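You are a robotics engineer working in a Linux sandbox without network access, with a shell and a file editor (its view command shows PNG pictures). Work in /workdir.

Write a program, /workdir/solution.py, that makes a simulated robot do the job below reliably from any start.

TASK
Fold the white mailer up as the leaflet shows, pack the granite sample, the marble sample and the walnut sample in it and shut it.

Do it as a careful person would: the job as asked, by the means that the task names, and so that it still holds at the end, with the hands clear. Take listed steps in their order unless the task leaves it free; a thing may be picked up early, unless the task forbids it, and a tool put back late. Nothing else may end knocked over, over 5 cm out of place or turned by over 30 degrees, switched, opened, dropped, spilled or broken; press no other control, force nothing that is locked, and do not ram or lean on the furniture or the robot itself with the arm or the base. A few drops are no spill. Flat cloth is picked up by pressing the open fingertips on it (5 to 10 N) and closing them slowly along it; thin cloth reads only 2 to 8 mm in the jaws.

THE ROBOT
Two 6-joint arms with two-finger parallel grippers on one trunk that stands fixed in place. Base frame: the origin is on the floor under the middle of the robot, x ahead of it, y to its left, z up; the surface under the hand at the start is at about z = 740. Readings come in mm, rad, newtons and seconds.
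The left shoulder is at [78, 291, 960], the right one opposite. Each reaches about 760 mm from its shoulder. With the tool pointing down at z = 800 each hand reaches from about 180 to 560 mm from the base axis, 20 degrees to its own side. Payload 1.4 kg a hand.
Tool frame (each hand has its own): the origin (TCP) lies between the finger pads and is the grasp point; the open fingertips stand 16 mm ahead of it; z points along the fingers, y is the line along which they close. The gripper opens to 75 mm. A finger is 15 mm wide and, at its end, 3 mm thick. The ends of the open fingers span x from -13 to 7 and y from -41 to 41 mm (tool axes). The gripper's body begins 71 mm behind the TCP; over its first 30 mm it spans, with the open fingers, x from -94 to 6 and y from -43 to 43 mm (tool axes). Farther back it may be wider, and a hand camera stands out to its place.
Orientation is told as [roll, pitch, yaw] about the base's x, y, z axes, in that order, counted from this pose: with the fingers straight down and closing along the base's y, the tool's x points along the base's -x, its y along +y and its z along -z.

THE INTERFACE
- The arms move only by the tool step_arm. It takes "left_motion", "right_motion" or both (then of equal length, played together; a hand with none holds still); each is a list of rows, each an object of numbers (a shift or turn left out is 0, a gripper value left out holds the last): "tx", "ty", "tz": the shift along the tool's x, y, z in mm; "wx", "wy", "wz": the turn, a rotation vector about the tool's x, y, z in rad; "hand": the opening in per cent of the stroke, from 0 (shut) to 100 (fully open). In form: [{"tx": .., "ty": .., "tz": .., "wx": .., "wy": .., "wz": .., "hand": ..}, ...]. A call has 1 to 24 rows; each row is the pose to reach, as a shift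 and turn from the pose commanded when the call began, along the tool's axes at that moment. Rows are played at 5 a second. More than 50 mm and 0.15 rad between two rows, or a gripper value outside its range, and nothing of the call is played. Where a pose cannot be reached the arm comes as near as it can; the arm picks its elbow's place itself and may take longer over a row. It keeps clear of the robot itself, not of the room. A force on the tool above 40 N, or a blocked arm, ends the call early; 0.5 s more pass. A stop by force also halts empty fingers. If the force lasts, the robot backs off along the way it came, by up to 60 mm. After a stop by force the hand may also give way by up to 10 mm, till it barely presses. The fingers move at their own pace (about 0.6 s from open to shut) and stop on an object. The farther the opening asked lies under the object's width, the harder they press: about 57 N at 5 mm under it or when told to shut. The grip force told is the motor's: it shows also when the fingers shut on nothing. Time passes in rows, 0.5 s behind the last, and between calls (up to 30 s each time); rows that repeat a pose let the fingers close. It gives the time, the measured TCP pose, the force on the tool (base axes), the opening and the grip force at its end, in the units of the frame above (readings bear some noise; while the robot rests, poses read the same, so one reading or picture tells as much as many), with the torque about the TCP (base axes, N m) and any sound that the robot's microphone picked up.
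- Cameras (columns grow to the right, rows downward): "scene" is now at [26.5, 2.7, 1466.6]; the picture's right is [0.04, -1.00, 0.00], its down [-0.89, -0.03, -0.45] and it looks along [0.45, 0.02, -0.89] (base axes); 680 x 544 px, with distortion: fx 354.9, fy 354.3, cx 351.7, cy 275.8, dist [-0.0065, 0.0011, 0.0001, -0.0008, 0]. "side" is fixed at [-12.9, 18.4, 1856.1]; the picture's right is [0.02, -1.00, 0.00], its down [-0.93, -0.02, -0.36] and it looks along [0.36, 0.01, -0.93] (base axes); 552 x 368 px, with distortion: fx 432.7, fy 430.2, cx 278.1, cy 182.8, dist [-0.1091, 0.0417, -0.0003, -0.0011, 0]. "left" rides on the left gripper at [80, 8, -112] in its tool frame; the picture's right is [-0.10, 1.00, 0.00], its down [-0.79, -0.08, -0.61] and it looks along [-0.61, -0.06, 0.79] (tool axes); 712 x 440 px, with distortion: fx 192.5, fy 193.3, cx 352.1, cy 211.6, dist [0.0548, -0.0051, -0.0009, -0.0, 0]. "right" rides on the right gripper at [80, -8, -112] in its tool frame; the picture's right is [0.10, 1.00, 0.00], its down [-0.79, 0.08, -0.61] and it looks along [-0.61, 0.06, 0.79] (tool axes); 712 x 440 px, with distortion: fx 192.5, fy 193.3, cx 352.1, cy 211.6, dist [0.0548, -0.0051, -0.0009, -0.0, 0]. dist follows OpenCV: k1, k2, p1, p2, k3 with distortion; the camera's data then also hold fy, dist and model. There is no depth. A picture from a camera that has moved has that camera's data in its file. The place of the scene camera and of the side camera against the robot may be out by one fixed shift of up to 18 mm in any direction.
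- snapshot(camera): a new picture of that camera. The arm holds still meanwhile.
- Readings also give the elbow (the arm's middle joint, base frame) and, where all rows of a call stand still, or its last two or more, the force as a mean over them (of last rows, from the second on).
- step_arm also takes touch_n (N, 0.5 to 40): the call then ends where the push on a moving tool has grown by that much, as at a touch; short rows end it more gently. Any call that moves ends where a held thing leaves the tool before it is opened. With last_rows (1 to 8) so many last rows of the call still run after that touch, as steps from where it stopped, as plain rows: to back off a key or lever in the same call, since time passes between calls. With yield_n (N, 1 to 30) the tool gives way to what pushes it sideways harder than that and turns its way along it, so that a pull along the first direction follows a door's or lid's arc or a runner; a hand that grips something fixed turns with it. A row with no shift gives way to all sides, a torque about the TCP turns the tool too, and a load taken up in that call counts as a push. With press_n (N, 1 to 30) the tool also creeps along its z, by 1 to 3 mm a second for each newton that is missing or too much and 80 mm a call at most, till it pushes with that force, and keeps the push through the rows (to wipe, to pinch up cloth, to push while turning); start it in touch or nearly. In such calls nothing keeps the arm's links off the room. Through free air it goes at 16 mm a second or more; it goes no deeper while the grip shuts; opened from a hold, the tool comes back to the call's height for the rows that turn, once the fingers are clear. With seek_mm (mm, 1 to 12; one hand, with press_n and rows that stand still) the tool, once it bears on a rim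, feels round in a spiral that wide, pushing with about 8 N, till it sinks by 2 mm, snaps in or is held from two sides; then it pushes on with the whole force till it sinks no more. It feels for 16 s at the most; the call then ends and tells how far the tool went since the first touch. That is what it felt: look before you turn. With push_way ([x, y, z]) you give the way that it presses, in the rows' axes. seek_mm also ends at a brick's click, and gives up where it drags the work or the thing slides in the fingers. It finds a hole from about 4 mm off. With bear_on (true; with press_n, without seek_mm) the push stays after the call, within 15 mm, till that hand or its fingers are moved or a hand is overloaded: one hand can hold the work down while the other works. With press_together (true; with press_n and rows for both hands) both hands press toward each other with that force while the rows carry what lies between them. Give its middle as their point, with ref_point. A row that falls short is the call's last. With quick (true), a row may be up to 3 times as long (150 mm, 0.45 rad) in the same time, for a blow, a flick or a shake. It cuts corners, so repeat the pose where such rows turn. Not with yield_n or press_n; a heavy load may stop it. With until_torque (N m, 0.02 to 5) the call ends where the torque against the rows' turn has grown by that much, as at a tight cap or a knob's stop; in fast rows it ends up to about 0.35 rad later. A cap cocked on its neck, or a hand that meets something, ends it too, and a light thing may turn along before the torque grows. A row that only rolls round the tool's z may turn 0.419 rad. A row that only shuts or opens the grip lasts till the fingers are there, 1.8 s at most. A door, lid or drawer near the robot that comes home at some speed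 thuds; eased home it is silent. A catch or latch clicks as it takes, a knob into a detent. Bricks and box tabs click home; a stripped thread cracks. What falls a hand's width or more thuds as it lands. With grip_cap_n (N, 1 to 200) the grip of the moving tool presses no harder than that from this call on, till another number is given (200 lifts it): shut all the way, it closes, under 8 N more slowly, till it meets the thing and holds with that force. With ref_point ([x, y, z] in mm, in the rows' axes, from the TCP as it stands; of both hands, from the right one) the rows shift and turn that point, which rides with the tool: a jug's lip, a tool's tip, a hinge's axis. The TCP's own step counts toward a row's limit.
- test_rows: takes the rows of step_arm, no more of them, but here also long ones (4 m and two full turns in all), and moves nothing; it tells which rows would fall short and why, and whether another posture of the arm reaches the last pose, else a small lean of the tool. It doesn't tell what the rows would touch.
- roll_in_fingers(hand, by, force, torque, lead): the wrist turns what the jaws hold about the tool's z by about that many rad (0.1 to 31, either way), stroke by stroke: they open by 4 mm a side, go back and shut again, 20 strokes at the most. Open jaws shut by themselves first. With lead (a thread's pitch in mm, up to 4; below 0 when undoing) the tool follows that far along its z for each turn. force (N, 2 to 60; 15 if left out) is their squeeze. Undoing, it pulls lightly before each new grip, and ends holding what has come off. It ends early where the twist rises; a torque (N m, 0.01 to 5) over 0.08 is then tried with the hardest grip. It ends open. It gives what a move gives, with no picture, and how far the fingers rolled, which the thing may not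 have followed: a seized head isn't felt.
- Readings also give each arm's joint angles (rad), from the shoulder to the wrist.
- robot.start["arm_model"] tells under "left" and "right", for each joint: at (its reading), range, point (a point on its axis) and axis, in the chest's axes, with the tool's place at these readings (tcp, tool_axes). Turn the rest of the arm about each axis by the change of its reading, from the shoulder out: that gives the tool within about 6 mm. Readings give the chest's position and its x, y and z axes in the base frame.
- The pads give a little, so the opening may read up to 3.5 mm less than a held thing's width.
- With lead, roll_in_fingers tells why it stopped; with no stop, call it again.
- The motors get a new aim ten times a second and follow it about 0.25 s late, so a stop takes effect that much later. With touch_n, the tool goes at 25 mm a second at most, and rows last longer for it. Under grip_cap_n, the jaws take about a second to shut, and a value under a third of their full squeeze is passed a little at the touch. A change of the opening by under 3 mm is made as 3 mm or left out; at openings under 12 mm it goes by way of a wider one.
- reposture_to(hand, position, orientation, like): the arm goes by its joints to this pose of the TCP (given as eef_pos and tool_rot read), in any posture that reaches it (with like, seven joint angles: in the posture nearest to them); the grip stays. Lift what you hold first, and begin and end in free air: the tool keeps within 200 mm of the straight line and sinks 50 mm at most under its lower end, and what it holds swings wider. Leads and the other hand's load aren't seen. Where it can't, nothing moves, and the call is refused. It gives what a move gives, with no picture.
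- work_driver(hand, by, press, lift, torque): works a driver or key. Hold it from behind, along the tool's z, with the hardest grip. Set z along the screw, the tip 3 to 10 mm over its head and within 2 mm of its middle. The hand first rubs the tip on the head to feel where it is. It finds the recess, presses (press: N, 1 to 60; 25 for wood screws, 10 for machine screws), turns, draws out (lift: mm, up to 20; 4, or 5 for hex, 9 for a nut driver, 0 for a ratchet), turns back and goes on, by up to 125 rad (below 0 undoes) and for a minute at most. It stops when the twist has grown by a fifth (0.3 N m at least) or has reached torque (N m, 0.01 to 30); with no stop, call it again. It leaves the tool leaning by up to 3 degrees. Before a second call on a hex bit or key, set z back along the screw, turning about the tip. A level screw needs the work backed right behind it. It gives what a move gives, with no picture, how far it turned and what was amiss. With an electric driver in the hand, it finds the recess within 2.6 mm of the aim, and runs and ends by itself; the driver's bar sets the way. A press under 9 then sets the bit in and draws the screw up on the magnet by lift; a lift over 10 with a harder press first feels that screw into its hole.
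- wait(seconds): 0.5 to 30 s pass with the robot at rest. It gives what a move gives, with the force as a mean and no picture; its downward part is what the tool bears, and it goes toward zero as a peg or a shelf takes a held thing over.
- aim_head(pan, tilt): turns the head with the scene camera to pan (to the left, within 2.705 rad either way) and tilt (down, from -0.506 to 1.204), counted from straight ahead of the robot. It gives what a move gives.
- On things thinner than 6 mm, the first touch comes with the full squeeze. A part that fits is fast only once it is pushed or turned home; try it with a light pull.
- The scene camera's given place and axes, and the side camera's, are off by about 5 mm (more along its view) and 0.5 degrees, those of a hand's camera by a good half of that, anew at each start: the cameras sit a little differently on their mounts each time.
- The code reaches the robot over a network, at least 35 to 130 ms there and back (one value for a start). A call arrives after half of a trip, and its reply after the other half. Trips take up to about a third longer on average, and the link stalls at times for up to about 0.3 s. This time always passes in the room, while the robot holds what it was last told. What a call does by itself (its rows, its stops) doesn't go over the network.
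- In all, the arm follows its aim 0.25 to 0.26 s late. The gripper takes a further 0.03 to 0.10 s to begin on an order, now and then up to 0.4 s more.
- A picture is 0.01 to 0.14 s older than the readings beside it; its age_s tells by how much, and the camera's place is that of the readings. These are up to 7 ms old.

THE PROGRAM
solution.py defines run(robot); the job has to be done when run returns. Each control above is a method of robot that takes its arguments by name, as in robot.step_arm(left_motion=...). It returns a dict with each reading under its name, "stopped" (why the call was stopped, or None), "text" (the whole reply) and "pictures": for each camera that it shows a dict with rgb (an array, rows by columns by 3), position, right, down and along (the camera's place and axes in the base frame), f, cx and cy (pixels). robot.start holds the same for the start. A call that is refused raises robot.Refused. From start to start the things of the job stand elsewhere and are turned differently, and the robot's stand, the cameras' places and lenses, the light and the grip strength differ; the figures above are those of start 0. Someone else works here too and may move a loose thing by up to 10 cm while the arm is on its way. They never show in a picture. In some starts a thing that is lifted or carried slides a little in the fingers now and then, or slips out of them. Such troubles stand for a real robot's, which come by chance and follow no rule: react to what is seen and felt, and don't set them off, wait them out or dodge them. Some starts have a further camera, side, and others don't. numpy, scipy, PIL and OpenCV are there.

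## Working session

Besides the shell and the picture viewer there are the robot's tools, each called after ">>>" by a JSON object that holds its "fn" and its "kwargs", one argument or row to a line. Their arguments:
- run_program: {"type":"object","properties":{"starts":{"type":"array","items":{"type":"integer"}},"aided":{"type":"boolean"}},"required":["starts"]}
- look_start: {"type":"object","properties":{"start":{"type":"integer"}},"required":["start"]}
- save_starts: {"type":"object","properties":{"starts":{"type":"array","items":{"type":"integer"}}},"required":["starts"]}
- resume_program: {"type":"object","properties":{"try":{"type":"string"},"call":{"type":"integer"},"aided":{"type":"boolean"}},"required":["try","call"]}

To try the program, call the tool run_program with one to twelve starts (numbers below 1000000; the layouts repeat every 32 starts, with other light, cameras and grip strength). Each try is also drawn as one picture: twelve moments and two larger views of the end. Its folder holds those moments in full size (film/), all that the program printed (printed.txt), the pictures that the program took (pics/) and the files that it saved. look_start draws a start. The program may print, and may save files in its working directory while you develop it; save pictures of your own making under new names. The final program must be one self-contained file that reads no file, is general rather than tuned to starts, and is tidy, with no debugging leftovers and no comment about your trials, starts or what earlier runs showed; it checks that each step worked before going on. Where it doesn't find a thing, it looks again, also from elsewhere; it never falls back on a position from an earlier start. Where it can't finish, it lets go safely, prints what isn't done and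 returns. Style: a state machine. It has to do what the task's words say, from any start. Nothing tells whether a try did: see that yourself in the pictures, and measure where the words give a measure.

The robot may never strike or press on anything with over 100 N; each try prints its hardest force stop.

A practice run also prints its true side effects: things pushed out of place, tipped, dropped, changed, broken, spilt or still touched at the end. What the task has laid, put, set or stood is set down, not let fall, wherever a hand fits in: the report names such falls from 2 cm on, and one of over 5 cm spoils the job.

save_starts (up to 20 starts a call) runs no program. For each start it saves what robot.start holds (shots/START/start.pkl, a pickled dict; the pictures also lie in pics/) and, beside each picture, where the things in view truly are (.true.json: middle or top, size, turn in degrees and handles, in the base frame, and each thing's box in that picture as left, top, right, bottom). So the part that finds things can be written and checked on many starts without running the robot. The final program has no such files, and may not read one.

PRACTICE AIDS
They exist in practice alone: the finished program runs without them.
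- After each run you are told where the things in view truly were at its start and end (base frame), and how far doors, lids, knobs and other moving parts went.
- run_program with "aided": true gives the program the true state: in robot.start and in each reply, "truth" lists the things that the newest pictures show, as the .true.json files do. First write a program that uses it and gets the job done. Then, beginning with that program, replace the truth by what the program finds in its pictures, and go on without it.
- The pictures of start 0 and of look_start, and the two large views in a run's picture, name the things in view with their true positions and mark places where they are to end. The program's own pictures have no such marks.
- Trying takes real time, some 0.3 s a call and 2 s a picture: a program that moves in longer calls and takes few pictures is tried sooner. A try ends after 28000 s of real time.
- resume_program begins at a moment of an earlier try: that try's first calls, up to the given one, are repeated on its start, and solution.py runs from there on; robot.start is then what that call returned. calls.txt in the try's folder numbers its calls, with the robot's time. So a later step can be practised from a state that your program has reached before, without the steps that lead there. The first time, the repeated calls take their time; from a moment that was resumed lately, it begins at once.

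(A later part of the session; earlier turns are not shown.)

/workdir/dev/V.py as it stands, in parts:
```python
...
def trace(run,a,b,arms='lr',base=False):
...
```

>>> {"fn": "run_program", "kwargs": {
  "starts": [21,9,13,2,5,10,12,14],
  "aided": true
}}

```text
start 21: the program ran to its end; ended at 1167 s after 659 calls; force stops 1, the hardest at 40 N; side effects: none; picture: runs/064_start21/film.png
truly, at the start (base frame, mm): white mailer middle [416.0, 111.0, 741.0], turned -116.0 degrees; granite sample middle [249.0, 383.0, 749.0], turned 102.0 degrees; white mailer inside top [419.0, 109.0, 743.0], turned -116.0 degrees; marble sample middle [438.0, 405.0, 749.0], turned 177.0 degrees; walnut sample middle [349.0, -390.0, 749.0], turned 83.0 degrees; white mailer right front ear middle [275.0, 32.0, 741.0], turned to -0.0 degrees (shut 90.0, open 0.0); white mailer right wall top middle [339.0, -46.0, 741.0], turned to 0.0 degrees (shut 90.0, open 0.0); white mailer right inner wall middle [324.0, -77.0, 741.0], turned to 0.0 degrees (shut 90.0, open 0.0); white mailer right outer wall middle [354.0, -15.0, 741.0], turned to 0.0 degrees (shut 90.0, open 0.0); white mailer right back ear middle [440.0, -48.0, 741.0], turned to 0.0 degrees (shut 90.0, open 0.0); white mailer front wall middle [332.0, 152.0, 741.0], turned to 0.0 degrees (shut 90.0, open 0.0); white mailer left front ear middle [392.0, 270.0, 741.0], turned to -0.0 degrees (shut 90.0, open 0.0); white mailer left outer wall middle [477.0, 237.0, 741.0], turned to 0.0 degrees (shut 90.0, open 0.0); white mailer back wall middle [500.0, 70.0, 741.0], turned to -0.0 degrees (shut 90.0, open 0.0); white mailer left wall top middle [493.0, 268.0, 741.0], turned to 0.0 degrees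 (shut 90.0, open 0.0); white mailer right lid wing middle [530.0, -79.0, 741.0], turned to 0.0 degrees (shut 90.0, open 0.0)
truly, at the end (base frame, mm): white mailer middle [389.0, -20.0, 742.0], turned -94.0 degrees; granite sample middle [390.0, 28.0, 752.0], turned 84.0 degrees; white mailer inside top [393.0, -21.0, 743.0], turned -94.0 degrees; marble sample middle [394.0, -20.0, 752.0], turned 83.0 degrees; walnut sample middle [392.0, -73.0, 752.0], turned 86.0 degrees; white mailer right wall top middle [381.0, -125.0, 805.0], turned to 81.7 degrees (shut 90.0, open 0.0); white mailer left wall top middle [397.0, 84.0, 804.0], turned to 95.0 degrees (shut 90.0, open 0.0); white mailer right outer wall middle [381.0, -129.0, 773.0], turned to 89.6 degrees (shut 90.0, open 0.0); white mailer right front ear middle [347.0, -123.0, 772.0], turned to 89.5 degrees (shut 90.0, open 0.0); white mailer right inner wall middle [381.0, -122.0, 774.0], turned to 97.6 degrees (shut 90.0, open 0.0); white mailer left front ear middle [363.0, 87.0, 772.0], turned to 89.5 degrees (shut 90.0, open 0.0); white mailer right lid wing middle [382.0, -115.0, 779.0], turned to 94.5 degrees (shut 90.0, open 0.0); white mailer right back ear middle [414.0, -128.0, 771.0], turned to 89.6 degrees (shut 90.0, open 0.0); white mailer left outer wall middle [397.0, 88.0, 773.0], turned to 89.6 degrees (shut 90.0, open 0.0); white mailer left inner wall middle [397.0, 81.0, 773.0], turned to 85.1 degrees (shut 90.0, open 0.0); white mailer left lid wing middle [396.0, 74.0, 779.0], turned to 96.1 degrees (shut 90.0, open 0.0)
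truly, parts that move: white mailer right front ear turns from 90 (shut) to 0 (open) degrees: -0 at the start, -71.2 to 157 on the way, 89.5 at the end; white mailer right wall top turns from 90 (shut) to 0 (open) degrees: 0 at the start, 0 to 98.3 on the way, 81.7 at the end; white mailer right inner wall turns from 90 (shut) to 0 (open) degrees: 0 at the start, 0 to 99 on the way, 97.6 at the end; white mailer right outer wall turns from 90 (shut) to 0 (open) degrees: 0 at the start, 0 to 90.4 on the way, 89.6 at the end; white mailer right back ear turns from 90 (shut) to 0 (open) degrees: 0 at the start, -47.2 to 155.1 on the way, 89.6 at the end; white mailer front wall turns from 90 (shut) to 0 (open) degrees: 0 at the start, 0 to 158.8 on the way, 89.3 at the end; white mailer left front ear turns from 90 (shut) to 0 (open) degrees: -0 at the start, -71.2 to 157.1 on the way, 89.5 at the end; white mailer left outer wall turns from 90 (shut) to 0 (open) degrees: 0 at the start, -0.1 to 90.4 on the way, 89.6 at the end
right side: a move ended early: stopped in row 2 (left hand): the force on the tool passed its limit at 40 N (the readings are from after the stop); the commanded pose is now the measured one
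end None {'bring mailer': 1, 'place mailer': 2, 'pack granite': 1}

start 9: the program ran to its end; ended at 1205 s after 649 calls; force stops 0; side effects: none; picture: runs/064_start9/film.png
truly, at the start (base frame, mm): white mailer middle [471.0, -16.0, 741.0], turned -133.0 degrees; granite sample middle [417.0, 221.0, 749.0], turned 30.0 degrees; white mailer inside top [474.0, -19.0, 743.0], turned -133.0 degrees; marble sample middle [554.0, 263.0, 749.0], turned -104.0 degrees; walnut sample middle [708.0, -349.0, 749.0], turned 85.0 degrees; white mailer right front ear middle [314.0, -51.0, 741.0], turned to -0.0 degrees (shut 90.0, open 0.0); white mailer right outer wall middle [376.0, -119.0, 741.0], turned to 0.0 degrees (shut 90.0, open 0.0); white mailer right wall top middle [353.0, -145.0, 741.0], turned to 0.0 degrees (shut 90.0, open 0.0); white mailer right inner wall middle [330.0, -170.0, 741.0], turned to 0.0 degrees (shut 90.0, open 0.0); white mailer right back ear middle [449.0, -175.0, 741.0], turned to 0.0 degrees (shut 90.0, open 0.0); white mailer front wall middle [403.0, 47.0, 741.0], turned to 0.0 degrees (shut 90.0, open 0.0); white mailer back wall middle [540.0, -79.0, 741.0], turned to -0.0 degrees (shut 90.0, open 0.0); white mailer right lid wing middle [526.0, -230.0, 741.0], turned to 0.0 degrees (shut 90.0, open 0.0); white mailer left front ear middle [493.0, 144.0, 741.0], turned to -0.0 degrees (shut 90.0, open 0.0); white mailer lid middle [607.0, -141.0, 741.0], turned to -0.0 degrees (shut 90.0, open 0.0); white mailer left outer wall middle [566.0, 87.0, 741.0], turned to 0.0 degrees (shut 90.0, open 0.0)
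truly, at the end (base frame, mm): white mailer middle [380.0, -8.0, 741.0], turned -89.0 degrees; granite sample middle [418.0, 346.0, 749.0], turned 50.0 degrees; white mailer inside top [384.0, -8.0, 743.0], turned -89.0 degrees; marble sample middle [554.0, 263.0, 749.0], turned -104.0 degrees; walnut sample middle [491.0, -407.0, 749.0], turned 77.0 degrees; white mailer left inner wall middle [376.0, 154.0, 785.0], turned to 29.2 degrees (shut 90.0, open 0.0); white mailer left wall top middle [376.0, 163.0, 753.0], turned to 73.0 degrees (shut 90.0, open 0.0); white mailer right inner wall middle [385.0, -217.0, 742.0], turned to 0.2 degrees (shut 90.0, open 0.0); white mailer right wall top middle [384.0, -183.0, 742.0], turned to 0.2 degrees (shut 90.0, open 0.0); white mailer left lid wing middle [449.0, 114.0, 865.0], turned to -1.3 degrees (shut 90.0, open 0.0); white mailer left front ear middle [344.0, 100.0, 771.0], turned to 80.4 degrees (shut 90.0, open 0.0); white mailer right lid wing middle [441.0, -123.0, 866.0], turned to 34.3 degrees (shut 90.0, open 0.0); white mailer left outer wall middle [377.0, 132.0, 745.0], turned to 7.0 degrees (shut 90.0, open 0.0); white mailer right front ear middle [349.0, -112.0, 771.0], turned to 93.0 degrees (shut 90.0, open 0.0); white mailer right outer wall middle [383.0, -148.0, 742.0], turned to 0.1 degrees (shut 90.0, open 0.0); white mailer left back ear middle [415.0, 101.0, 774.0], turned to 82.4 degrees (shut 90.0, open 0.0)
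truly, parts that move: white mailer right front ear turns from 90 (shut) to 0 (open) degrees: -0 at the start, -73.1 to 158.4 on the way, 93 at the end; white mailer right outer wall turns from 90 (shut) to 0 (open) degrees: 0 at the start, -3.7 to 0.1 on the way, 0.1 at the end; white mailer right wall top turns from 90 (shut) to 0 (open) degrees: 0 at the start, -0.4 to 1 on the way, 0.2 at the end; white mailer right inner wall turns from 90 (shut) to 0 (open) degrees: 0 at the start, -0.1 to 1.8 on the way, 0.2 at the end; white mailer right back ear turns from 90 (shut) to 0 (open) degrees: 0 at the start, -50.3 to 153.3 on the way, 90 at the end; white mailer front wall turns from 90 (shut) to 0 (open) degrees: 0 at the start, 0 to 159.4 on the way, 91.2 at the end; white mailer back wall turns from 90 (shut) to 0 (open) degrees: -0 at the start, -0 to 153.7 on the way, 84.9 at the end; white mailer right lid wing turns from 90 (shut) to 0 (open) degrees: 0 at the start, 0 to 64 on the way, 34.3 at the end
end left side {'clear bench': 2, 'bring mailer': 3, 'place mailer': 3, 'left side': 4}

start 13: the program ran to its end; ended at 1329 s after 718 calls; force stops 0; side effects: none; picture: runs/064_start13/film.png
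truly, at the start (base frame, mm): white mailer middle [489.0, -65.0, 741.0], turned 21.0 degrees; granite sample middle [431.0, 466.0, 749.0], turned -141.0 degrees; white mailer inside top [487.0, -62.0, 743.0], turned 21.0 degrees; marble sample middle [555.0, 349.0, 749.0], turned -99.0 degrees; walnut sample middle [565.0, -255.0, 749.0], turned -162.0 degrees; white mailer tuck flap middle [392.0, 189.0, 741.0], turned to -0.0 degrees (shut 90.0, open 0.0); white mailer lid middle [423.0, 107.0, 741.0], turned to -0.0 degrees (shut 90.0, open 0.0); white mailer left lid wing middle [310.0, 66.0, 741.0], turned to 0.0 degrees (shut 90.0, open 0.0); white mailer right lid wing middle [536.0, 151.0, 741.0], turned to 0.0 degrees (shut 90.0, open 0.0); white mailer back wall middle [456.0, 22.0, 741.0], turned to -0.0 degrees (shut 90.0, open 0.0); white mailer left back ear middle [332.0, -26.0, 741.0], turned to 0.0 degrees (shut 90.0, open 0.0); white mailer left front ear middle [397.0, -198.0, 741.0], turned to -0.0 degrees (shut 90.0, open 0.0); white mailer right back ear middle [580.0, 67.0, 741.0], turned to 0.0 degrees (shut 90.0, open 0.0); white mailer left inner wall middle [293.0, -139.0, 741.0], turned to 0.0 degrees (shut 90.0, open 0.0); white mailer left outer wall middle [358.0, -115.0, 741.0], turned to 0.0 degrees (shut 90.0, open 0.0); white mailer left wall top middle [325.0, -127.0, 741.0], turned to 0.0 degrees (shut 90.0, open 0.0)
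truly, at the end (base frame, mm): white mailer middle [390.0, -20.0, 741.0], turned -91.0 degrees; granite sample middle [391.0, 33.0, 752.0], turned -92.0 degrees; white mailer inside top [394.0, -20.0, 743.0], turned -91.0 degrees; walnut sample middle [389.0, -70.0, 752.0], turned -91.0 degrees; white mailer right wall top middle [389.0, -126.0, 805.0], turned to 84.9 degrees (shut 90.0, open 0.0); white mailer right front ear middle [354.0, -125.0, 772.0], turned to 89.5 degrees (shut 90.0, open 0.0); white mailer right outer wall middle [389.0, -129.0, 773.0], turned to 89.6 degrees (shut 90.0, open 0.0); white mailer left wall top middle [392.0, 85.0, 805.0], turned to 87.7 degrees (shut 90.0, open 0.0); white mailer right inner wall middle [389.0, -122.0, 774.0], turned to 94.4 degrees (shut 90.0, open 0.0); white mailer right lid wing middle [390.0, -115.0, 779.0], turned to 96.2 degrees (shut 90.0, open 0.0); white mailer left front ear middle [358.0, 85.0, 772.0], turned to 89.6 degrees (shut 90.0, open 0.0); white mailer left outer wall middle [392.0, 88.0, 773.0], turned to 89.6 degrees (shut 90.0, open 0.0); white mailer right back ear middle [422.0, -126.0, 771.0], turned to 89.6 degrees (shut 90.0, open 0.0); white mailer left inner wall middle [392.0, 81.0, 774.0], turned to 91.7 degrees (shut 90.0, open 0.0); white mailer left lid wing middle [392.0, 74.0, 779.0], turned to 95.9 degrees (shut 90.0, open 0.0); white mailer left back ear middle [425.0, 84.0, 771.0], turned to 89.5 degrees (shut 90.0, open 0.0)
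truly, parts that move: white mailer tuck flap turns from 90 (shut) to 0 (open) degrees: -0 at the start, -0 to 112.9 on the way, 88.1 at the end; white mailer lid turns from 90 (shut) to 0 (open) degrees: -0 at the start, -21.8 to 91.5 on the way, 91.5 at the end; white mailer left lid wing turns from 90 (shut) to 0 (open) degrees: 0 at the start, 0 to 162 on the way, 95.9 at the end; white mailer right lid wing turns from 90 (shut) to 0 (open) degrees: 0 at the start, -33.7 to 162.5 on the way, 96.2 at the end; white mailer back wall turns from 90 (shut) to 0 (open) degrees: -0 at the start, -0 to 154.4 on the way, 90.7 at the end; white mailer left back ear turns from 90 (shut) to 0 (open) degrees: 0 at the start, -52.7 to 142.4 on the way, 89.5 at the end; white mailer left front ear turns from 90 (shut) to 0 (open) degrees: -0 at the start, -74.2 to 157.5 on the way, 89.6 at the end; white mailer right back ear turns from 90 (shut) to 0 (open) degrees: 0 at the start, -52.7 to 155.5 on the way, 89.6 at the end
end None {'bring mailer': 4, 'place mailer': 4}

start 2: the program ran to its end; ended at 1165 s after 640 calls; force stops 0; side effects: none; picture: runs/064_start2/film.png
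truly, at the start (base frame, mm): white mailer middle [405.0, 173.0, 741.0], turned -116.0 degrees; granite sample middle [275.0, 417.0, 749.0], turned -57.0 degrees; white mailer inside top [409.0, 171.0, 743.0], turned -116.0 degrees; marble sample middle [572.0, 421.0, 749.0], turned -2.0 degrees; walnut sample middle [374.0, -319.0, 749.0], turned -135.0 degrees; white mailer right inner wall middle [314.0, -15.0, 741.0], turned to 0.0 degrees (shut 90.0, open 0.0); white mailer right wall top middle [329.0, 16.0, 741.0], turned to 0.0 degrees (shut 90.0, open 0.0); white mailer front wall middle [322.0, 214.0, 741.0], turned to 0.0 degrees (shut 90.0, open 0.0); white mailer right outer wall middle [344.0, 47.0, 741.0], turned to 0.0 degrees (shut 90.0, open 0.0); white mailer right front ear middle [265.0, 94.0, 741.0], turned to -0.0 degrees (shut 90.0, open 0.0); white mailer left front ear middle [381.0, 332.0, 741.0], turned to -0.0 degrees (shut 90.0, open 0.0); white mailer right back ear middle [430.0, 14.0, 741.0], turned to 0.0 degrees (shut 90.0, open 0.0); white mailer left outer wall middle [466.0, 299.0, 741.0], turned to 0.0 degrees (shut 90.0, open 0.0); white mailer left wall top middle [482.0, 330.0, 741.0], turned to 0.0 degrees (shut 90.0, open 0.0); white mailer left inner wall middle [497.0, 361.0, 741.0], turned to 0.0 degrees (shut 90.0, open 0.0); white mailer back wall middle [489.0, 132.0, 741.0], turned to -0.0 degrees (shut 90.0, open 0.0)
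truly, at the end (base frame, mm): white mailer middle [391.0, -13.0, 741.0], turned -92.0 degrees; granite sample middle [395.0, 40.0, 752.0], turned -93.0 degrees; white mailer inside top [395.0, -13.0, 743.0], turned -92.0 degrees; marble sample middle [396.0, -11.0, 752.0], turned -93.0 degrees; walnut sample middle [391.0, -64.0, 752.0], turned -94.0 degrees; white mailer right wall top middle [387.0, -118.0, 805.0], turned to 89.0 degrees (shut 90.0, open 0.0); white mailer left wall top middle [395.0, 92.0, 805.0], turned to 89.3 degrees (shut 90.0, open 0.0); white mailer left front ear middle [360.0, 93.0, 772.0], turned to 89.5 degrees (shut 90.0, open 0.0); white mailer right front ear middle [352.0, -117.0, 772.0], turned to 89.5 degrees (shut 90.0, open 0.0); white mailer right outer wall middle [387.0, -122.0, 773.0], turned to 89.6 degrees (shut 90.0, open 0.0); white mailer left outer wall middle [395.0, 95.0, 773.0], turned to 89.6 degrees (shut 90.0, open 0.0); white mailer right inner wall middle [387.0, -114.0, 774.0], turned to 90.4 degrees (shut 90.0, open 0.0); white mailer right lid wing middle [388.0, -108.0, 779.0], turned to 95.0 degrees (shut 90.0, open 0.0); white mailer left inner wall middle [395.0, 88.0, 774.0], turned to 90.0 degrees (shut 90.0, open 0.0); white mailer left lid wing middle [395.0, 82.0, 779.0], turned to 95.3 degrees (shut 90.0, open 0.0); white mailer right back ear middle [420.0, -119.0, 771.0], turned to 89.6 degrees (shut 90.0, open 0.0)
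truly, parts that move: white mailer right inner wall turns from 90 (shut) to 0 (open) degrees: 0 at the start, -1.4 to 109.3 on the way, 90.4 at the end; white mailer right wall top turns from 90 (shut) to 0 (open) degrees: 0 at the start, 0 to 99 on the way, 89 at the end; white mailer front wall turns from 90 (shut) to 0 (open) degrees: 0 at the start, 0 to 160.3 on the way, 89.3 at the end; white mailer right outer wall turns from 90 (shut) to 0 (open) degrees: 0 at the start, 0 to 90.4 on the way, 89.6 at the end; white mailer right front ear turns from 90 (shut) to 0 (open) degrees: -0 at the start, -75.8 to 156.7 on the way, 89.5 at the end; white mailer left front ear turns from 90 (shut) to 0 (open) degrees: -0 at the start, -75.8 to 157.3 on the way, 89.5 at the end; white mailer right back ear turns from 90 (shut) to 0 (open) degrees: 0 at the start, -43.1 to 157 on the way, 89.6 at the end; white mailer left outer wall turns from 90 (shut) to 0 (open) degrees: 0 at the start, -0.1 to 90.4 on the way, 89.6 at the end
end None {'bring mailer': 1, 'place mailer': 1, 'pack granite': 1}

start 5: the program ran to its end; ended at 854 s after 464 calls; force stops 1, the hardest at 40 N; side effects: sample box right side is still touched; sample box right inner is still touched; picture: runs/064_start5/film.png
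truly, at the start (base frame, mm): white mailer middle [419.0, -163.0, 741.0], turned -22.0 degrees; granite sample middle [514.0, 308.0, 749.0], turned -160.0 degrees; white mailer inside top [420.0, -160.0, 743.0], turned -22.0 degrees; marble sample middle [412.0, 296.0, 749.0], turned 75.0 degrees; walnut sample middle [399.0, -427.0, 749.0], turned -93.0 degrees; white mailer front wall middle [384.0, -249.0, 741.0], turned to 0.0 degrees (shut 90.0, open 0.0); white mailer left front ear middle [261.0, -198.0, 741.0], turned to -0.0 degrees (shut 90.0, open 0.0); white mailer left lid wing middle [377.0, 54.0, 741.0], turned to 0.0 degrees (shut 90.0, open 0.0); white mailer left outer wall middle [289.0, -111.0, 741.0], turned to 0.0 degrees (shut 90.0, open 0.0); white mailer left wall top middle [257.0, -97.0, 741.0], turned to 0.0 degrees (shut 90.0, open 0.0); white mailer left back ear middle [330.0, -28.0, 741.0], turned to 0.0 degrees (shut 90.0, open 0.0); white mailer left inner wall middle [225.0, -85.0, 741.0], turned to 0.0 degrees (shut 90.0, open 0.0); white mailer back wall middle [454.0, -77.0, 741.0], turned to -0.0 degrees (shut 90.0, open 0.0); white mailer right front ear middle [507.0, -298.0, 741.0], turned to -0.0 degrees (shut 90.0, open 0.0); white mailer tuck flap middle [521.0, 89.0, 741.0], turned to -0.0 degrees (shut 90.0, open 0.0); white mailer lid middle [488.0, 8.0, 741.0], turned to -0.0 degrees (shut 90.0, open 0.0)
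truly, at the end (base frame, mm): white mailer middle [188.0, -331.0, 892.0], turned -74.0 degrees; granite sample middle [514.0, 308.0, 749.0], turned -160.0 degrees; white mailer inside top [192.0, -330.0, 891.0], turned -74.0 degrees; marble sample middle [406.0, 340.0, 749.0], turned 83.0 degrees; walnut sample middle [399.0, -427.0, 749.0], turned -93.0 degrees; white mailer right front ear middle [205.0, -435.0, 937.0], turned to 89.6 degrees (shut 90.0, open 0.0); white mailer right outer wall middle [234.0, -430.0, 920.0], turned to 89.9 degrees (shut 90.0, open 0.0); white mailer right inner wall middle [234.0, -423.0, 922.0], turned to 108.5 degrees (shut 90.0, open 0.0); white mailer right wall top middle [250.0, -422.0, 947.0], turned to 71.7 degrees (shut 90.0, open 0.0); white mailer right back ear middle [261.0, -419.0, 900.0], turned to 89.6 degrees (shut 90.0, open 0.0); white mailer front wall middle [155.0, -339.0, 952.0], turned to 90.4 degrees (shut 90.0, open 0.0); white mailer right lid wing middle [341.0, -412.0, 959.0], turned to -3.8 degrees (shut 90.0, open 0.0); white mailer back wall middle [255.0, -312.0, 884.0], turned to 88.3 degrees (shut 90.0, open 0.0); white mailer lid middle [306.0, -296.0, 958.0], turned to -0.8 degrees (shut 90.0, open 0.0); white mailer left inner wall middle [177.0, -228.0, 918.0], turned to 92.4 degrees (shut 90.0, open 0.0); white mailer left front ear middle [148.0, -232.0, 935.0], turned to 89.5 degrees (shut 90.0, open 0.0)
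truly, parts that move: white mailer front wall turns from 90 (shut) to 0 (open) degrees: 0 at the start, 0 to 160 on the way, 90.4 at the end; white mailer left front ear turns from 90 (shut) to 0 (open) degrees: -0 at the start, -75 to 157.5 on the way, 89.5 at the end; white mailer left lid wing turns from 90 (shut) to 0 (open) degrees: 0 at the start, 0 to 3.1 on the way, 1.3 at the end; white mailer left outer wall turns from 90 (shut) to 0 (open) degrees: 0 at the start, -0.1 to 90.4 on the way, 89.6 at the end; white mailer left wall top turns from 90 (shut) to 0 (open) degrees: 0 at the start, 0 to 97.7 on the way, 86.9 at the end; white mailer left back ear turns from 90 (shut) to 0 (open) degrees: 0 at the start, -54 to 145.2 on the way, 89.5 at the end; white mailer left inner wall turns from 90 (shut) to 0 (open) degrees: 0 at the start, -1.2 to 109.6 on the way, 92.4 at the end; white mailer back wall turns from 90 (shut) to 0 (open) degrees: -0 at the start, -0 to 154.8 on the way, 88.3 at the end
right side: a move ended early: stopped in row 3 (left hand): the force on the tool passed its limit at 40 N (the readings are from after the stop); the commanded pose is now the measured one
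end right side {'bring mailer': 1, 'place mailer': 1}

start 10: the program ran to its end; ended at 1459 s after 830 calls; force stops 0; side effects: none; picture: runs/064_start10/film.png
truly, at the start (base frame, mm): white mailer middle [283.0, 25.0, 741.0], turned -80.0 degrees; granite sample middle [222.0, 404.0, 749.0], turned -110.0 degrees; white mailer inside top [287.0, 26.0, 743.0], turned -80.0 degrees; marble sample middle [409.0, 321.0, 749.0], turned -87.0 degrees; walnut sample middle [479.0, -182.0, 749.0], turned -68.0 degrees; white mailer right outer wall middle [307.0, -113.0, 741.0], turned to 0.0 degrees (shut 90.0, open 0.0); white mailer right front ear middle [216.0, -121.0, 741.0], turned to -0.0 degrees (shut 90.0, open 0.0); white mailer front wall middle [192.0, 9.0, 741.0], turned to 0.0 degrees (shut 90.0, open 0.0); white mailer right wall top middle [313.0, -147.0, 741.0], turned to 0.0 degrees (shut 90.0, open 0.0); white mailer right back ear middle [396.0, -90.0, 741.0], turned to 0.0 degrees (shut 90.0, open 0.0); white mailer back wall middle [375.0, 41.0, 741.0], turned to -0.0 degrees (shut 90.0, open 0.0); white mailer right inner wall middle [319.0, -181.0, 741.0], turned to 0.0 degrees (shut 90.0, open 0.0); white mailer left inner wall middle [248.0, 231.0, 741.0], turned to 0.0 degrees (shut 90.0, open 0.0); white mailer left back ear middle [351.0, 171.0, 741.0], turned to 0.0 degrees (shut 90.0, open 0.0); white mailer left wall top middle [254.0, 197.0, 741.0], turned to 0.0 degrees (shut 90.0, open 0.0); white mailer left outer wall middle [260.0, 163.0, 741.0], turned to 0.0 degrees (shut 90.0, open 0.0)
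truly, at the end (base frame, mm): white mailer middle [400.0, -9.0, 741.0], turned -89.0 degrees; white mailer inside top [404.0, -9.0, 743.0], turned -89.0 degrees; marble sample middle [404.0, -8.0, 752.0], turned -92.0 degrees; white mailer left wall top middle [398.0, 96.0, 804.0], turned to 94.1 degrees (shut 90.0, open 0.0); white mailer right wall top middle [402.0, -114.0, 804.0], turned to 92.4 degrees (shut 90.0, open 0.0); white mailer left front ear middle [364.0, 95.0, 772.0], turned to 89.6 degrees (shut 90.0, open 0.0); white mailer right front ear middle [368.0, -115.0, 772.0], turned to 89.5 degrees (shut 90.0, open 0.0); white mailer left outer wall middle [398.0, 99.0, 773.0], turned to 89.6 degrees (shut 90.0, open 0.0); white mailer right outer wall middle [402.0, -118.0, 773.0], turned to 89.6 degrees (shut 90.0, open 0.0); white mailer left inner wall middle [398.0, 92.0, 773.0], turned to 85.2 degrees (shut 90.0, open 0.0); white mailer left lid wing middle [399.0, 86.0, 779.0], turned to 95.8 degrees (shut 90.0, open 0.0); white mailer right inner wall middle [402.0, -110.0, 773.0], turned to 87.0 degrees (shut 90.0, open 0.0); white mailer right lid wing middle [402.0, -104.0, 779.0], turned to 94.9 degrees (shut 90.0, open 0.0); white mailer left back ear middle [432.0, 97.0, 771.0], turned to 89.6 degrees (shut 90.0, open 0.0); white mailer right back ear middle [436.0, -114.0, 771.0], turned to 89.6 degrees (shut 90.0, open 0.0); white mailer lid middle [401.0, -9.0, 802.0], turned to 91.5 degrees (shut 90.0, open 0.0)
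truly, parts that move: white mailer right outer wall turns from 90 (shut) to 0 (open) degrees: 0 at the start, 0 to 90.4 on the way, 89.6 at the end; white mailer right front ear turns from 90 (shut) to 0 (open) degrees: -0 at the start, -78.3 to 157.6 on the way, 89.5 at the end; white mailer front wall turns from 90 (shut) to 0 (open) degrees: 0 at the start, 0 to 161 on the way, 89.7 at the end; white mailer right wall top turns from 90 (shut) to 0 (open) degrees: 0 at the start, 0 to 99.1 on the way, 92.4 at the end; white mailer right back ear turns from 90 (shut) to 0 (open) degrees: 0 at the start, -49.2 to 156 on the way, 89.6 at the end; white mailer back wall turns from 90 (shut) to 0 (open) degrees: -0 at the start, -0 to 153.5 on the way, 90.7 at the end; white mailer right inner wall turns from 90 (shut) to 0 (open) degrees: 0 at the start, 0 to 108.7 on the way, 87 at the end; white mailer left inner wall turns from 90 (shut) to 0 (open) degrees: 0 at the start, 0 to 110.6 on the way, 85.2 at the end
front wall: the front wall slipped off the finger
end None {'bring mailer': 6, 'place mailer': 2, 'front wall': 1, 'pack granite': 1, 'shut lid': 1}

start 12: the program ran to its end; ended at 1191 s after 680 calls; force stops 0; side effects: none; picture: runs/064_start12/film.png
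truly, at the start (base frame, mm): white mailer middle [454.0, -12.0, 741.0], turned -95.0 degrees; granite sample middle [627.0, 202.0, 749.0], turned -111.0 degrees; white mailer inside top [458.0, -13.0, 743.0], turned -95.0 degrees; marble sample middle [441.0, 350.0, 749.0], turned 145.0 degrees; walnut sample middle [326.0, -268.0, 749.0], turned -146.0 degrees; white mailer left front ear middle [374.0, 128.0, 741.0], turned to -0.0 degrees (shut 90.0, open 0.0); white mailer left wall top middle [470.0, 162.0, 741.0], turned to 0.0 degrees (shut 90.0, open 0.0); white mailer left inner wall middle [473.0, 196.0, 741.0], turned to 0.0 degrees (shut 90.0, open 0.0); white mailer left outer wall middle [466.0, 127.0, 741.0], turned to 0.0 degrees (shut 90.0, open 0.0); white mailer front wall middle [361.0, -4.0, 741.0], turned to 0.0 degrees (shut 90.0, open 0.0); white mailer right front ear middle [351.0, -136.0, 741.0], turned to -0.0 degrees (shut 90.0, open 0.0); white mailer left back ear middle [557.0, 111.0, 741.0], turned to 0.0 degrees (shut 90.0, open 0.0); white mailer right outer wall middle [441.0, -152.0, 741.0], turned to 0.0 degrees (shut 90.0, open 0.0); white mailer back wall middle [547.0, -21.0, 741.0], turned to -0.0 degrees (shut 90.0, open 0.0); white mailer right wall top middle [438.0, -187.0, 741.0], turned to 0.0 degrees (shut 90.0, open 0.0); white mailer right inner wall middle [435.0, -221.0, 741.0], turned to 0.0 degrees (shut 90.0, open 0.0)
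truly, at the end (base frame, mm): white mailer middle [390.0, -12.0, 742.0], turned -90.0 degrees; granite sample middle [395.0, 40.0, 752.0], turned -92.0 degrees; walnut sample middle [392.0, -64.0, 752.0], turned -89.0 degrees; white mailer right wall top middle [389.0, -117.0, 805.0], turned to 85.1 degrees (shut 90.0, open 0.0); white mailer left wall top middle [390.0, 93.0, 804.0], turned to 94.9 degrees (shut 90.0, open 0.0); white mailer left front ear middle [355.0, 93.0, 772.0], turned to 89.5 degrees (shut 90.0, open 0.0); white mailer right front ear middle [355.0, -117.0, 772.0], turned to 89.5 degrees (shut 90.0, open 0.0); white mailer left outer wall middle [390.0, 96.0, 773.0], turned to 89.6 degrees (shut 90.0, open 0.0); white mailer right outer wall middle [389.0, -121.0, 773.0], turned to 89.6 degrees (shut 90.0, open 0.0); white mailer left inner wall middle [390.0, 89.0, 773.0], turned to 84.7 degrees (shut 90.0, open 0.0); white mailer right inner wall middle [389.0, -114.0, 774.0], turned to 94.3 degrees (shut 90.0, open 0.0); white mailer right lid wing middle [390.0, -108.0, 779.0], turned to 93.8 degrees (shut 90.0, open 0.0); white mailer left lid wing middle [390.0, 82.0, 779.0], turned to 96.1 degrees (shut 90.0, open 0.0); white mailer left back ear middle [423.0, 93.0, 771.0], turned to 89.6 degrees (shut 90.0, open 0.0); white mailer right back ear middle [423.0, -117.0, 771.0], turned to 89.6 degrees (shut 90.0, open 0.0); white mailer lid middle [390.0, -12.0, 802.0], turned to 91.3 degrees (shut 90.0, open 0.0)
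truly, parts that move: white mailer left front ear turns from 90 (shut) to 0 (open) degrees: -0 at the start, -74.1 to 157.5 on the way, 89.5 at the end; white mailer left wall top turns from 90 (shut) to 0 (open) degrees: 0 at the start, -0.1 to 98.9 on the way, 94.9 at the end; white mailer left inner wall turns from 90 (shut) to 0 (open) degrees: 0 at the start, -1.3 to 99 on the way, 84.7 at the end; white mailer left outer wall turns from 90 (shut) to 0 (open) degrees: 0 at the start, -0.1 to 90.4 on the way, 89.6 at the end; white mailer front wall turns from 90 (shut) to 0 (open) degrees: 0 at the start, 0 to 159.7 on the way, 89.4 at the end; white mailer right front ear turns from 90 (shut) to 0 (open) degrees: -0 at the start, -74.1 to 158 on the way, 89.5 at the end; white mailer left back ear turns from 90 (shut) to 0 (open) degrees: 0 at the start, -44.8 to 141.4 on the way, 89.6 at the end; white mailer right outer wall turns from 90 (shut) to 0 (open) degrees: 0 at the start, 0 to 90.4 on the way, 89.6 at the end
pack marble: the marble sample is not where it was
end None {'find samples': 1, 'clear bench': 1, 'place mailer': 3, 'pack marble': 1}

start 14: the program ran to its end; ended at 1296 s after 689 calls; force stops 0; side effects: none; picture: runs/064_start14/film.png
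truly, at the start (base frame, mm): white mailer middle [310.0, 20.0, 741.0], turned -64.0 degrees; granite sample middle [275.0, 342.0, 749.0], turned 120.0 degrees; white mailer inside top [314.0, 21.0, 743.0], turned -64.0 degrees; marble sample middle [466.0, 320.0, 749.0], turned -130.0 degrees; walnut sample middle [314.0, -365.0, 749.0], turned 142.0 degrees; white mailer front wall middle [227.0, -21.0, 741.0], turned to 0.0 degrees (shut 90.0, open 0.0); white mailer left back ear middle [335.0, 179.0, 741.0], turned to 0.0 degrees (shut 90.0, open 0.0); white mailer left lid wing middle [425.0, 209.0, 741.0], turned to 0.0 degrees (shut 90.0, open 0.0); white mailer right front ear middle [285.0, -140.0, 741.0], turned to -0.0 degrees (shut 90.0, open 0.0); white mailer right outer wall middle [371.0, -107.0, 741.0], turned to 0.0 degrees (shut 90.0, open 0.0); white mailer left wall top middle [234.0, 177.0, 741.0], turned to 0.0 degrees (shut 90.0, open 0.0); white mailer left outer wall middle [249.0, 146.0, 741.0], turned to 0.0 degrees (shut 90.0, open 0.0); white mailer right wall top middle [386.0, -138.0, 741.0], turned to 0.0 degrees (shut 90.0, open 0.0); white mailer left inner wall middle [219.0, 208.0, 741.0], turned to 0.0 degrees (shut 90.0, open 0.0); white mailer back wall middle [394.0, 60.0, 741.0], turned to -0.0 degrees (shut 90.0, open 0.0); white mailer lid middle [476.0, 100.0, 741.0], turned to -0.0 degrees (shut 90.0, open 0.0)
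truly, at the end (base frame, mm): white mailer middle [380.0, -41.0, 741.0], turned -92.0 degrees; granite sample middle [382.0, 10.0, 752.0], turned 89.0 degrees; marble sample middle [385.0, -44.0, 752.0], turned -92.0 degrees; walnut sample middle [383.0, -90.0, 752.0], turned 89.0 degrees; white mailer left wall top middle [385.0, 64.0, 804.0], turned to 93.0 degrees (shut 90.0, open 0.0); white mailer right wall top middle [376.0, -146.0, 805.0], turned to 85.6 degrees (shut 90.0, open 0.0); white mailer left front ear middle [350.0, 65.0, 772.0], turned to 89.6 degrees (shut 90.0, open 0.0); white mailer left outer wall middle [385.0, 67.0, 773.0], turned to 89.6 degrees (shut 90.0, open 0.0); white mailer right front ear middle [342.0, -145.0, 772.0], turned to 89.5 degrees (shut 90.0, open 0.0); white mailer right outer wall middle [376.0, -149.0, 773.0], turned to 89.6 degrees (shut 90.0, open 0.0); white mailer left inner wall middle [384.0, 60.0, 773.0], turned to 86.3 degrees (shut 90.0, open 0.0); white mailer left lid wing middle [385.0, 54.0, 779.0], turned to 95.1 degrees (shut 90.0, open 0.0); white mailer right inner wall middle [376.0, -142.0, 774.0], turned to 93.8 degrees (shut 90.0, open 0.0); white mailer right lid wing middle [377.0, -136.0, 779.0], turned to 95.4 degrees (shut 90.0, open 0.0); white mailer left back ear middle [418.0, 63.0, 771.0], turned to 89.6 degrees (shut 90.0, open 0.0); white mailer lid middle [381.0, -41.0, 802.0], turned to 91.3 degrees (shut 90.0, open 0.0)
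truly, parts that move: white mailer front wall turns from 90 (shut) to 0 (open) degrees: 0 at the start, 0 to 160 on the way, 89.3 at the end; white mailer left back ear turns from 90 (shut) to 0 (open) degrees: 0 at the start, -46.2 to 147 on the way, 89.6 at the end; white mailer left lid wing turns from 90 (shut) to 0 (open) degrees: 0 at the start, 0 to 160.6 on the way, 95.1 at the end; white mailer right front ear turns from 90 (shut) to 0 (open) degrees: -0 at the start, -75 to 158.1 on the way, 89.5 at the end; white mailer right outer wall turns from 90 (shut) to 0 (open) degrees: 0 at the start, 0 to 90.4 on the way, 89.6 at the end; white mailer left wall top turns from 90 (shut) to 0 (open) degrees: 0 at the start, -0.1 to 99.3 on the way, 93 at the end; white mailer left outer wall turns from 90 (shut) to 0 (open) degrees: 0 at the start, -0.1 to 90.4 on the way, 89.6 at the end; white mailer right wall top turns from 90 (shut) to 0 (open) degrees: 0 at the start, -0.5 to 99.1 on the way, 85.6 at the end
end None {'bring mailer': 3, 'place mailer': 2, 'pack granite': 1}
```

```bash
cd /workdir/dev; awk '/>>> left ears/{f=1} f' ../runs/064_start9/log.txt | cut -c1-230 | head -60; echo; awk '/>>> right side/{f=1} f' ../runs/064_start5/log.txt | cut -c1-260 | head -30;  awk '/>>> right side/{f=1} f' ../runs/064_start21/log.txt | cut -c1-260 | head -12
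```

```text
[337] >>> left ears  t=551 real=662
[368]    track 3 share 0.78 moved 8.1 [392.6 -17.3 -92. ]
[368]    = [392.6 -17.3 -92. ]/[386. -17. -92.] front=79/89 back=86/92 lfe=98/94 lbe=86/0 rfe=-39/-41 rbe=-25/-25 rw=28/27 
[368] >>> place mailer 2 t=633 real=763
[384]    track 3 share 0.28 moved 5.2 [382.3  -9.9 -87.7]
[384]    track 3 share 0.63 moved 2.6 [368.4 -33.3 -81.9]
[384]    track 3 share 0.42 moved 4.7 [378.2 -31.3 -84.9]
[384]    track 3 share 0.31 moved 9.0 [385.4 -32.  -88.2]
[384]    = [368.4 -33.3 -81.9]/[362. -34. -82.] front=80/89 back=87/92 lfe=95/93 lbe=84/83 rfe=-40/-41 rbe=-24/-25 rw=28/27 
[384] >>> place mailer 3 t=656 real=787
[386]    track 1 share 0.59 moved 1.5 [368.2 -34.6 -81.8]
[400]    track 3 share 0.65 moved 9.1 [384.  -15.7 -88.3]
[400]    track 3 share 0.65 moved 4.9 [384.  -15.7 -88.3]
[400]    track 3 share 0.46 moved 15.8 [392.1 -15.7 -90.2]
[400]    track 3 share 0.65 moved 8.9 [384.  -15.7 -88.3]
[400]    = [384.  -15.7 -88.3]/[377. -16. -88.] front=80/89 back=86/92 lfe=94/93 lbe=85/83 rfe=-39/-41 rbe=-23/-15 rw=28/27 
[400] >>> right ears  t=676 real=809
[402]    track 1 share 0.65 moved 1.2 [384.7 -16.6 -88.3]
[406]    track 2 share 0.66 moved 0.7 [383.6 -15.4 -88.2]
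[430]    = [384.7 -15.5 -88.4]/[377. -16. -88.] front=81/80 back=68/75 lfe=94/93 lbe=85/83 rfe=96/93 rbe=94/90 rw=34/34 
[430] >>> square walls  t=756 real=905
[452]    = [385.4 -16.1 -88.2]/[378. -17. -88.] front=91/81 back=91/70 lid=3/-1 lfe=96/93 lbe=87/83 rfe=98/93 rbe=96/90 rw=36/34 
[452] >>> left side  t=810 real=961
[454]    track 1 share 0.96 moved 3.1 [386.3 -18.2 -88.7]
[505]    = [386.9 -15.4 -88. ]/[379. -16. -88.] front=89/91 back=86/92 lbe=85/83 lo=9/7 lt=19/76 li=20/31 rfe=97/93 rbe=96/90 rw=35/34 
[505] >>> left side 1 t=912 real=1082
[511]    track 2 share 0.79 moved 1.6 [387.9 -15.6 -88.3]
[540]    = [386.9 -15.3 -87.9]/[379. -16. -88.] front=90/91 back=86/85 lbe=86/83 lo=9/7 lt=20/73 li=20/29 rfe=97/93 rbe=95/90 rw=35/34 
[540] >>> left side 2 t=984 real=1160
[546]    track 2 share 0.79 moved 1.4 [388.1 -15.6 -88.1]
[575]    = [387.4 -13.4 -88.3]/[379. -14. -88.] front=90/91 back=86/85 lbe=86/83 lo=10/7 lt=20/73 li=19/29 rfe=97/93 rbe=95/90 rw=35/34 
[575] >>> left side 3 t=1057 real=1241
[581]    track 2 share 0.78 moved 0.9 [388.2 -13.5 -88.3]
[613]    = [387.6 -13.2 -88.3]/[380. -14. -88.] front=90/91 back=86/85 lfe=88/84 lbe=86/83 lo=9/7 lt=21/73 li=20/29 rfe=97/93 rbe=95/90 rw=34/34 
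[613] >>> left side 4 t=1132 real=1326
[649]    track 3 share 0.86 moved 6.7 [387.9  -7.7 -88.9]
[649]    = [387.9  -7.7 -88.9]/[380.  -8. -89.] front=90/91 back=86/85 lfe=88/80 lbe=86/82 lo=10/7 lt=21/73 li=20/29 rfe=97/93 rbe=95/90 rw=35/34 
[649] STOPPED at left side t=1205 real=1409

[416] >>> right side  t=765 real=1021
[446]    ! step_arm ['stopped in row 3 (left hand): the force on the tool passed its limit at 40 N (the readings are from after the stop); the commanded pose is now the measured one']
[446]    TROUBLE <run_path>.Trouble: a move ended early: stopped in row 3 (left hand): the force on the tool passed its limit at 40 N (the readings are from after the stop); the commanded pose is now the measured one ['roll_side 1396', 'lock_side 1372', 'move 
[462]    track 3 share 0.11 moved 10.9 [395.8 -21.8 -89.7]
[462]    track 3 share 0.31 moved 6.9 [ 318.  -181.9  -37.3]
[462]    track 3 share 0.33 moved 2.8 [ 318.9 -180.4  -38.6]
[462]    track 3 share 0.25 moved 9.1 [ 302.  -188.5  -42.6]
[464]    track 1 share 0.11 moved 5.8 [393.4 -11.1 -90.6]
[464]    track 1 share 0.23 moved 7.7 [ 626.4 -355.   -92.2]
[464]    track 1 share 0.23 moved 8.2 [ 629.6 -352.5  -87.9]
[464]    track 1 share 0.17 moved 4.8 [ 619.1 -360.5  -97.6]
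[464] END the mailer is not seen
[464] STOPPED at right side t=854 real=1162
[420] >>> right side  t=761 real=981
[451]    ! step_arm ['heard: click, click', 'stopped in row 5 (right hand): the held thing left the tool; the commanded pose is now the measured one']
[455]    ! step_arm ['stopped in row 2 (left hand): the force on the tool passed its limit at 40 N (the readings are from after the stop); the commanded pose is now the measured one']
[455]    TROUBLE <run_path>.Trouble: a move ended early: stopped in row 2 (left hand): the force on the tool passed its limit at 40 N (the readings are from after the stop); the commanded pose is now the measured one ['roll_side 1396', 'lock_side 1380', 'move 
[471]    track 3 share 0.87 moved 3.3 [380.7 -21.3 -93.6]
[471]    = [380.7 -21.3 -93.6]/[389. -22. -94.] front=89/91 back=90/88 tuck=-4/0 lw=4/1 rw=-5/-7 rt=90/82 ri=90/98 
[471] >>> pack granite  t=843 real=1077
[473]    locate granite [243. 390.  12.] 0.84 [249. 383. 749.  12.]
[475]    locate granite [243. 390.  12.] 0.85 [249. 383. 749.  12.]
[485]    locate granite [324. 366.  16.] 0.81 [330. 357. 749.  12.]
[489]    = [380.4 -21.6 -93.5]/[389. -22. -94.] front=89/90 back=90/89 rw=-6/-7 rt=90/82 ri=90/98  gra=[324. 366.  16.]/[330. 357. 749.  12.] mar=[432. 412.  80.]/[438. 405. 749.  87.] wal=[ 341. -387.  172.]/[ 349. -390.  749.  173.]
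[489] >>> pack granite 1 t=867 real=1097
```

```bash
cd /workdir/dev; cat > /tmp/a.py <<'E'
exec(open('/workdir/dev/V.py').read())
print('start5 right'); trace('064_start5',438,459)
print('start21 right'); trace('064_start21',444,456)
E
python3 /tmp/a.py
```

```text
start5 right
438 l aim[ 50.3 -15.3   2.9] at[ 53.6 -22.2  -0.6] F[ 0 -1 25] g0 r aim[115.2 -11.  100.9] at[112.7 -10.9 102.4] F[ 3 -3  1] g75
439 l aim[ 50.3 -15.3   2.9] at[ 53.6 -22.2  -0.6] F[ 0 -2 25] g0 r aim[ 94.8 -11.1  47.6] at[ 98.3 -11.4  47.7] F[-1  0  3] g72
440 l aim[ 50.3 -15.3   2.9] at[ 53.6 -22.2  -0.6] F[ 0 -1 25] g0 r aim[ 95.6 -11.1  23.4] at[96.4 -8.9 25.2] F[ 1 -1  4] g30
441 l aim[ 50.3 -15.3   2.9] at[ 50.3 -16.8   3.9] F[ 0 -2 14] g0 r aim[ 95.6 -11.1  23.4] at[96.3 -9.  25.2] F[ 0 -1  2] g30
442 l aim[ 50.3 -15.3   2.9] at[ 50.4 -16.8   3.8] F[ 0 -1 14] g0 r aim[ 92.9 -11.1  10. ] at[93.2 -8.6 11.7] F[ 2 -1  3] g34
443 l aim[ 50.3 -15.3   2.9] at[ 50.4 -16.8   3.8] F[-1 -2 14] g0 r aim[ 92.9 -11.1  10. ] at[92.9 -9.3 10.4] F[0 1 3] g34
444 l aim[ 50.3 -15.3   2.9] at[ 50.4 -16.8   3.8] F[ 0 -2 15] g0 r aim[ 92.9 -11.1  10. ] at[92.7 -9.8  9.9] F[ 1  0 -1] g35
445 l aim[ 50.3 -15.3   2.9] at[ 50.4 -16.8   3.8] F[-1 -2 14] g0 r aim[ 92.9 -11.1  10. ] at[ 92.5 -10.    9.8] F[0 2 0] g35
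446 l aim[ 49.2 -12.3   6.5] at[ 49.2 -12.3   6.5] F[-1  0  2] g0 r aim[96.7 -9.6 10.3] at[96.7 -9.6 10.3] F[1 0 0] g22
447 l aim[ 49.2 -12.3   6.5] at[ 48.1 -10.6   7.5] F[-1  0  3] g10 r aim[96.7 -9.6 10.3] at[ 95.4 -10.6  10.5] F[ 2 -1 -1] g24
448 l aim[ 49.2 -12.3   6.5] at[ 48.1 -10.6   7.5] F[-1  0  2] g10 r aim[96.7 -9.6 10.3] at[ 95.4 -10.6  10.5] F[ 2 -1 -1] g24
449 l aim[ 62.5 -23.8  42.5] at[ 63.9 -27.3  39. ] F[-3  4 -2] g10 r aim[96.7 -9.6 10.3] at[ 95.3 -10.7  10.5] F[ 1 -1 -1] g24
450 l aim[ 62.5 -23.8 100. ] at[ 63.2 -26.6  96. ] F[ 0 -1 -2] g10 r aim[96.7 -9.6 10.3] at[ 95.3 -10.6  10.5] F[ 0 -2  0] g24
451 l aim[224.1 -29.4  99.7] at[224.1 -29.4  99.7] F[-1 -1 -1] g10 r aim[96.7 -9.6 10.3] at[ 95.3 -10.6  10.5] F[ 1 -1  0] g24
452 l aim[224.1 -29.4  99.7] at[224.2 -29.3  99.7] F[-1  0  0] g10 r aim[96.7 -9.6 10.3] at[ 95.3 -10.6  10.5] F[1 0 0] g24
453 l aim[224.1 -29.4  99.7] at[224.2 -29.3  99.7] F[-1 -1  1] g10 r aim[ 95.3 -10.6  10.5] at[ 94.3 -11.3  10.5] F[ 2 -1  1] g34
454 l aim[224.1 -29.4  99.7] at[224.2 -29.3  99.7] F[0 0 0] g10 r aim[ 95.3 -10.6  10.5] at[ 94.3 -11.3  10.5] F[ 2 -2  1] g34
455 l aim[224.1 -29.4  99.7] at[224.2 -29.3  99.7] F[0 0 1] g10 r aim[ 95.1 -29.2  45.9] at[ 94.5 -30.   44.8] F[-1  1 -3] g34
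456 l aim[224.1 -29.4  99.7] at[224.2 -29.3  99.7] F[0 0 0] g10 r aim[ 95.1 -29.2 100. ] at[ 94.1 -30.1  98.2] F[ 0  0 -4] g34
457 l aim[224.1 -29.4  99.7] at[224.2 -29.3  99.7] F[ 0 -1  0] g10 r aim[216.7 -27.2  98.4] at[216.7 -27.2  98.4] F[-1  2  0] g34
458 l aim[224.1 -29.4  99.7] at[224.2 -29.3  99.7] F[-1  1  0] g10 r aim[216.7 -27.2  98.4] at[217.  -27.7  98.1] F[ 1 -2 -1] g34
459 l aim[237.8 -64.8 130. ] at[237.4 -64.8 129.5] F[-1  1  1] g0 r aim[232.1 -53.4 130. ] at[233.  -31.4 132.5] F[-2  5 -1] g9
start21 right
444 l aim[ 50.4 -14.5   2.9] at[ 56.1 -21.   -2.4] F[ 0 -3 26] g0 r aim[ 95.  -11.2  47.6] at[ 98.  -12.   47.5] F[-1 -1  3] g72
445 l aim[ 50.4 -14.5   2.9] at[ 56.1 -21.   -2.4] F[ 0 -4 26] g0 r aim[ 95.8 -11.2  23.4] at[97.1 -8.2 26.1] F[ 0 -1  4] g30
446 l aim[ 50.4 -14.5   2.9] at[ 51.8 -15.4   3.1] F[ 2 -5 16] g0 r aim[ 95.8 -11.2  23.4] at[97.  -8.3 26.1] F[ 1 -1  4] g30
447 l aim[ 50.4 -14.5   2.9] at[ 51.8 -15.4   3.1] F[ 1 -5 17] g0 r aim[ 93.  -11.2  10. ] at[92.8 -8.8 11.2] F[ 2 -3  2] g37
448 l aim[ 50.4 -14.5   2.9] at[ 51.9 -15.5   3.1] F[ 1 -4 15] g0 r aim[ 93.  -11.2  10. ] at[93.  -9.5 10.7] F[-1  3  0] g35
449 l aim[ 50.4 -14.5   2.9] at[ 51.9 -15.5   3.1] F[ 1 -5 15] g0 r aim[ 93.  -11.2  10. ] at[ 92.9 -10.1  10.2] F[0 2 2] g35
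450 l aim[ 50.4 -14.5   2.9] at[ 51.9 -15.5   3.1] F[ 0 -3 14] g0 r aim[ 93.  -11.2  10. ] at[ 92.8 -10.4  10.5] F[-1  3 -1] g35
451 l aim[ 51.2 -13.2   5.2] at[ 51.2 -13.2   5.2] F[ 1 -1  2] g0 r aim[104.9 -14.8  11.3] at[104.9 -14.8  11.3] F[-1  0  0] g14
452 l aim[ 50.4 -14.5   2.9] at[ 52.  -14.1   2.8] F[ 0 -2 17] g0 r aim[104.9 -14.8  11.3] at[104.9 -14.9  11.3] F[-1  0  0] g14
453 l aim[ 50.4 -14.5   2.9] at[ 52.1 -14.1   2.8] F[ 0 -2 17] g0 r aim[104.  -11.2  12. ] at[104.6 -16.1  10.3] F[-1  0  2] g14
454 l aim[ 50.4 -14.5   2.9] at[ 51.6 -13.7   3. ] F[ 0 -3 17] g0 r aim[106.5 -11.2  13. ] at[107.5 -13.5  11.8] F[ 1 -2  0] g9
455 l aim[ 49.7 -10.8   5.3] at[ 49.7 -10.8   5.3] F[ 0 -1  3] g0 r aim[107.1 -13.5  12. ] at[107.1 -13.5  12. ] F[0 0 0] g24
456 l aim[ 49.7 -10.8   5.3] at[49.4 -6.8  6.9] F[-3  2  3] g10 r aim[107.1 -13.5  12. ] at[107.1 -13.4  12. ] F[0 1 0] g24
```

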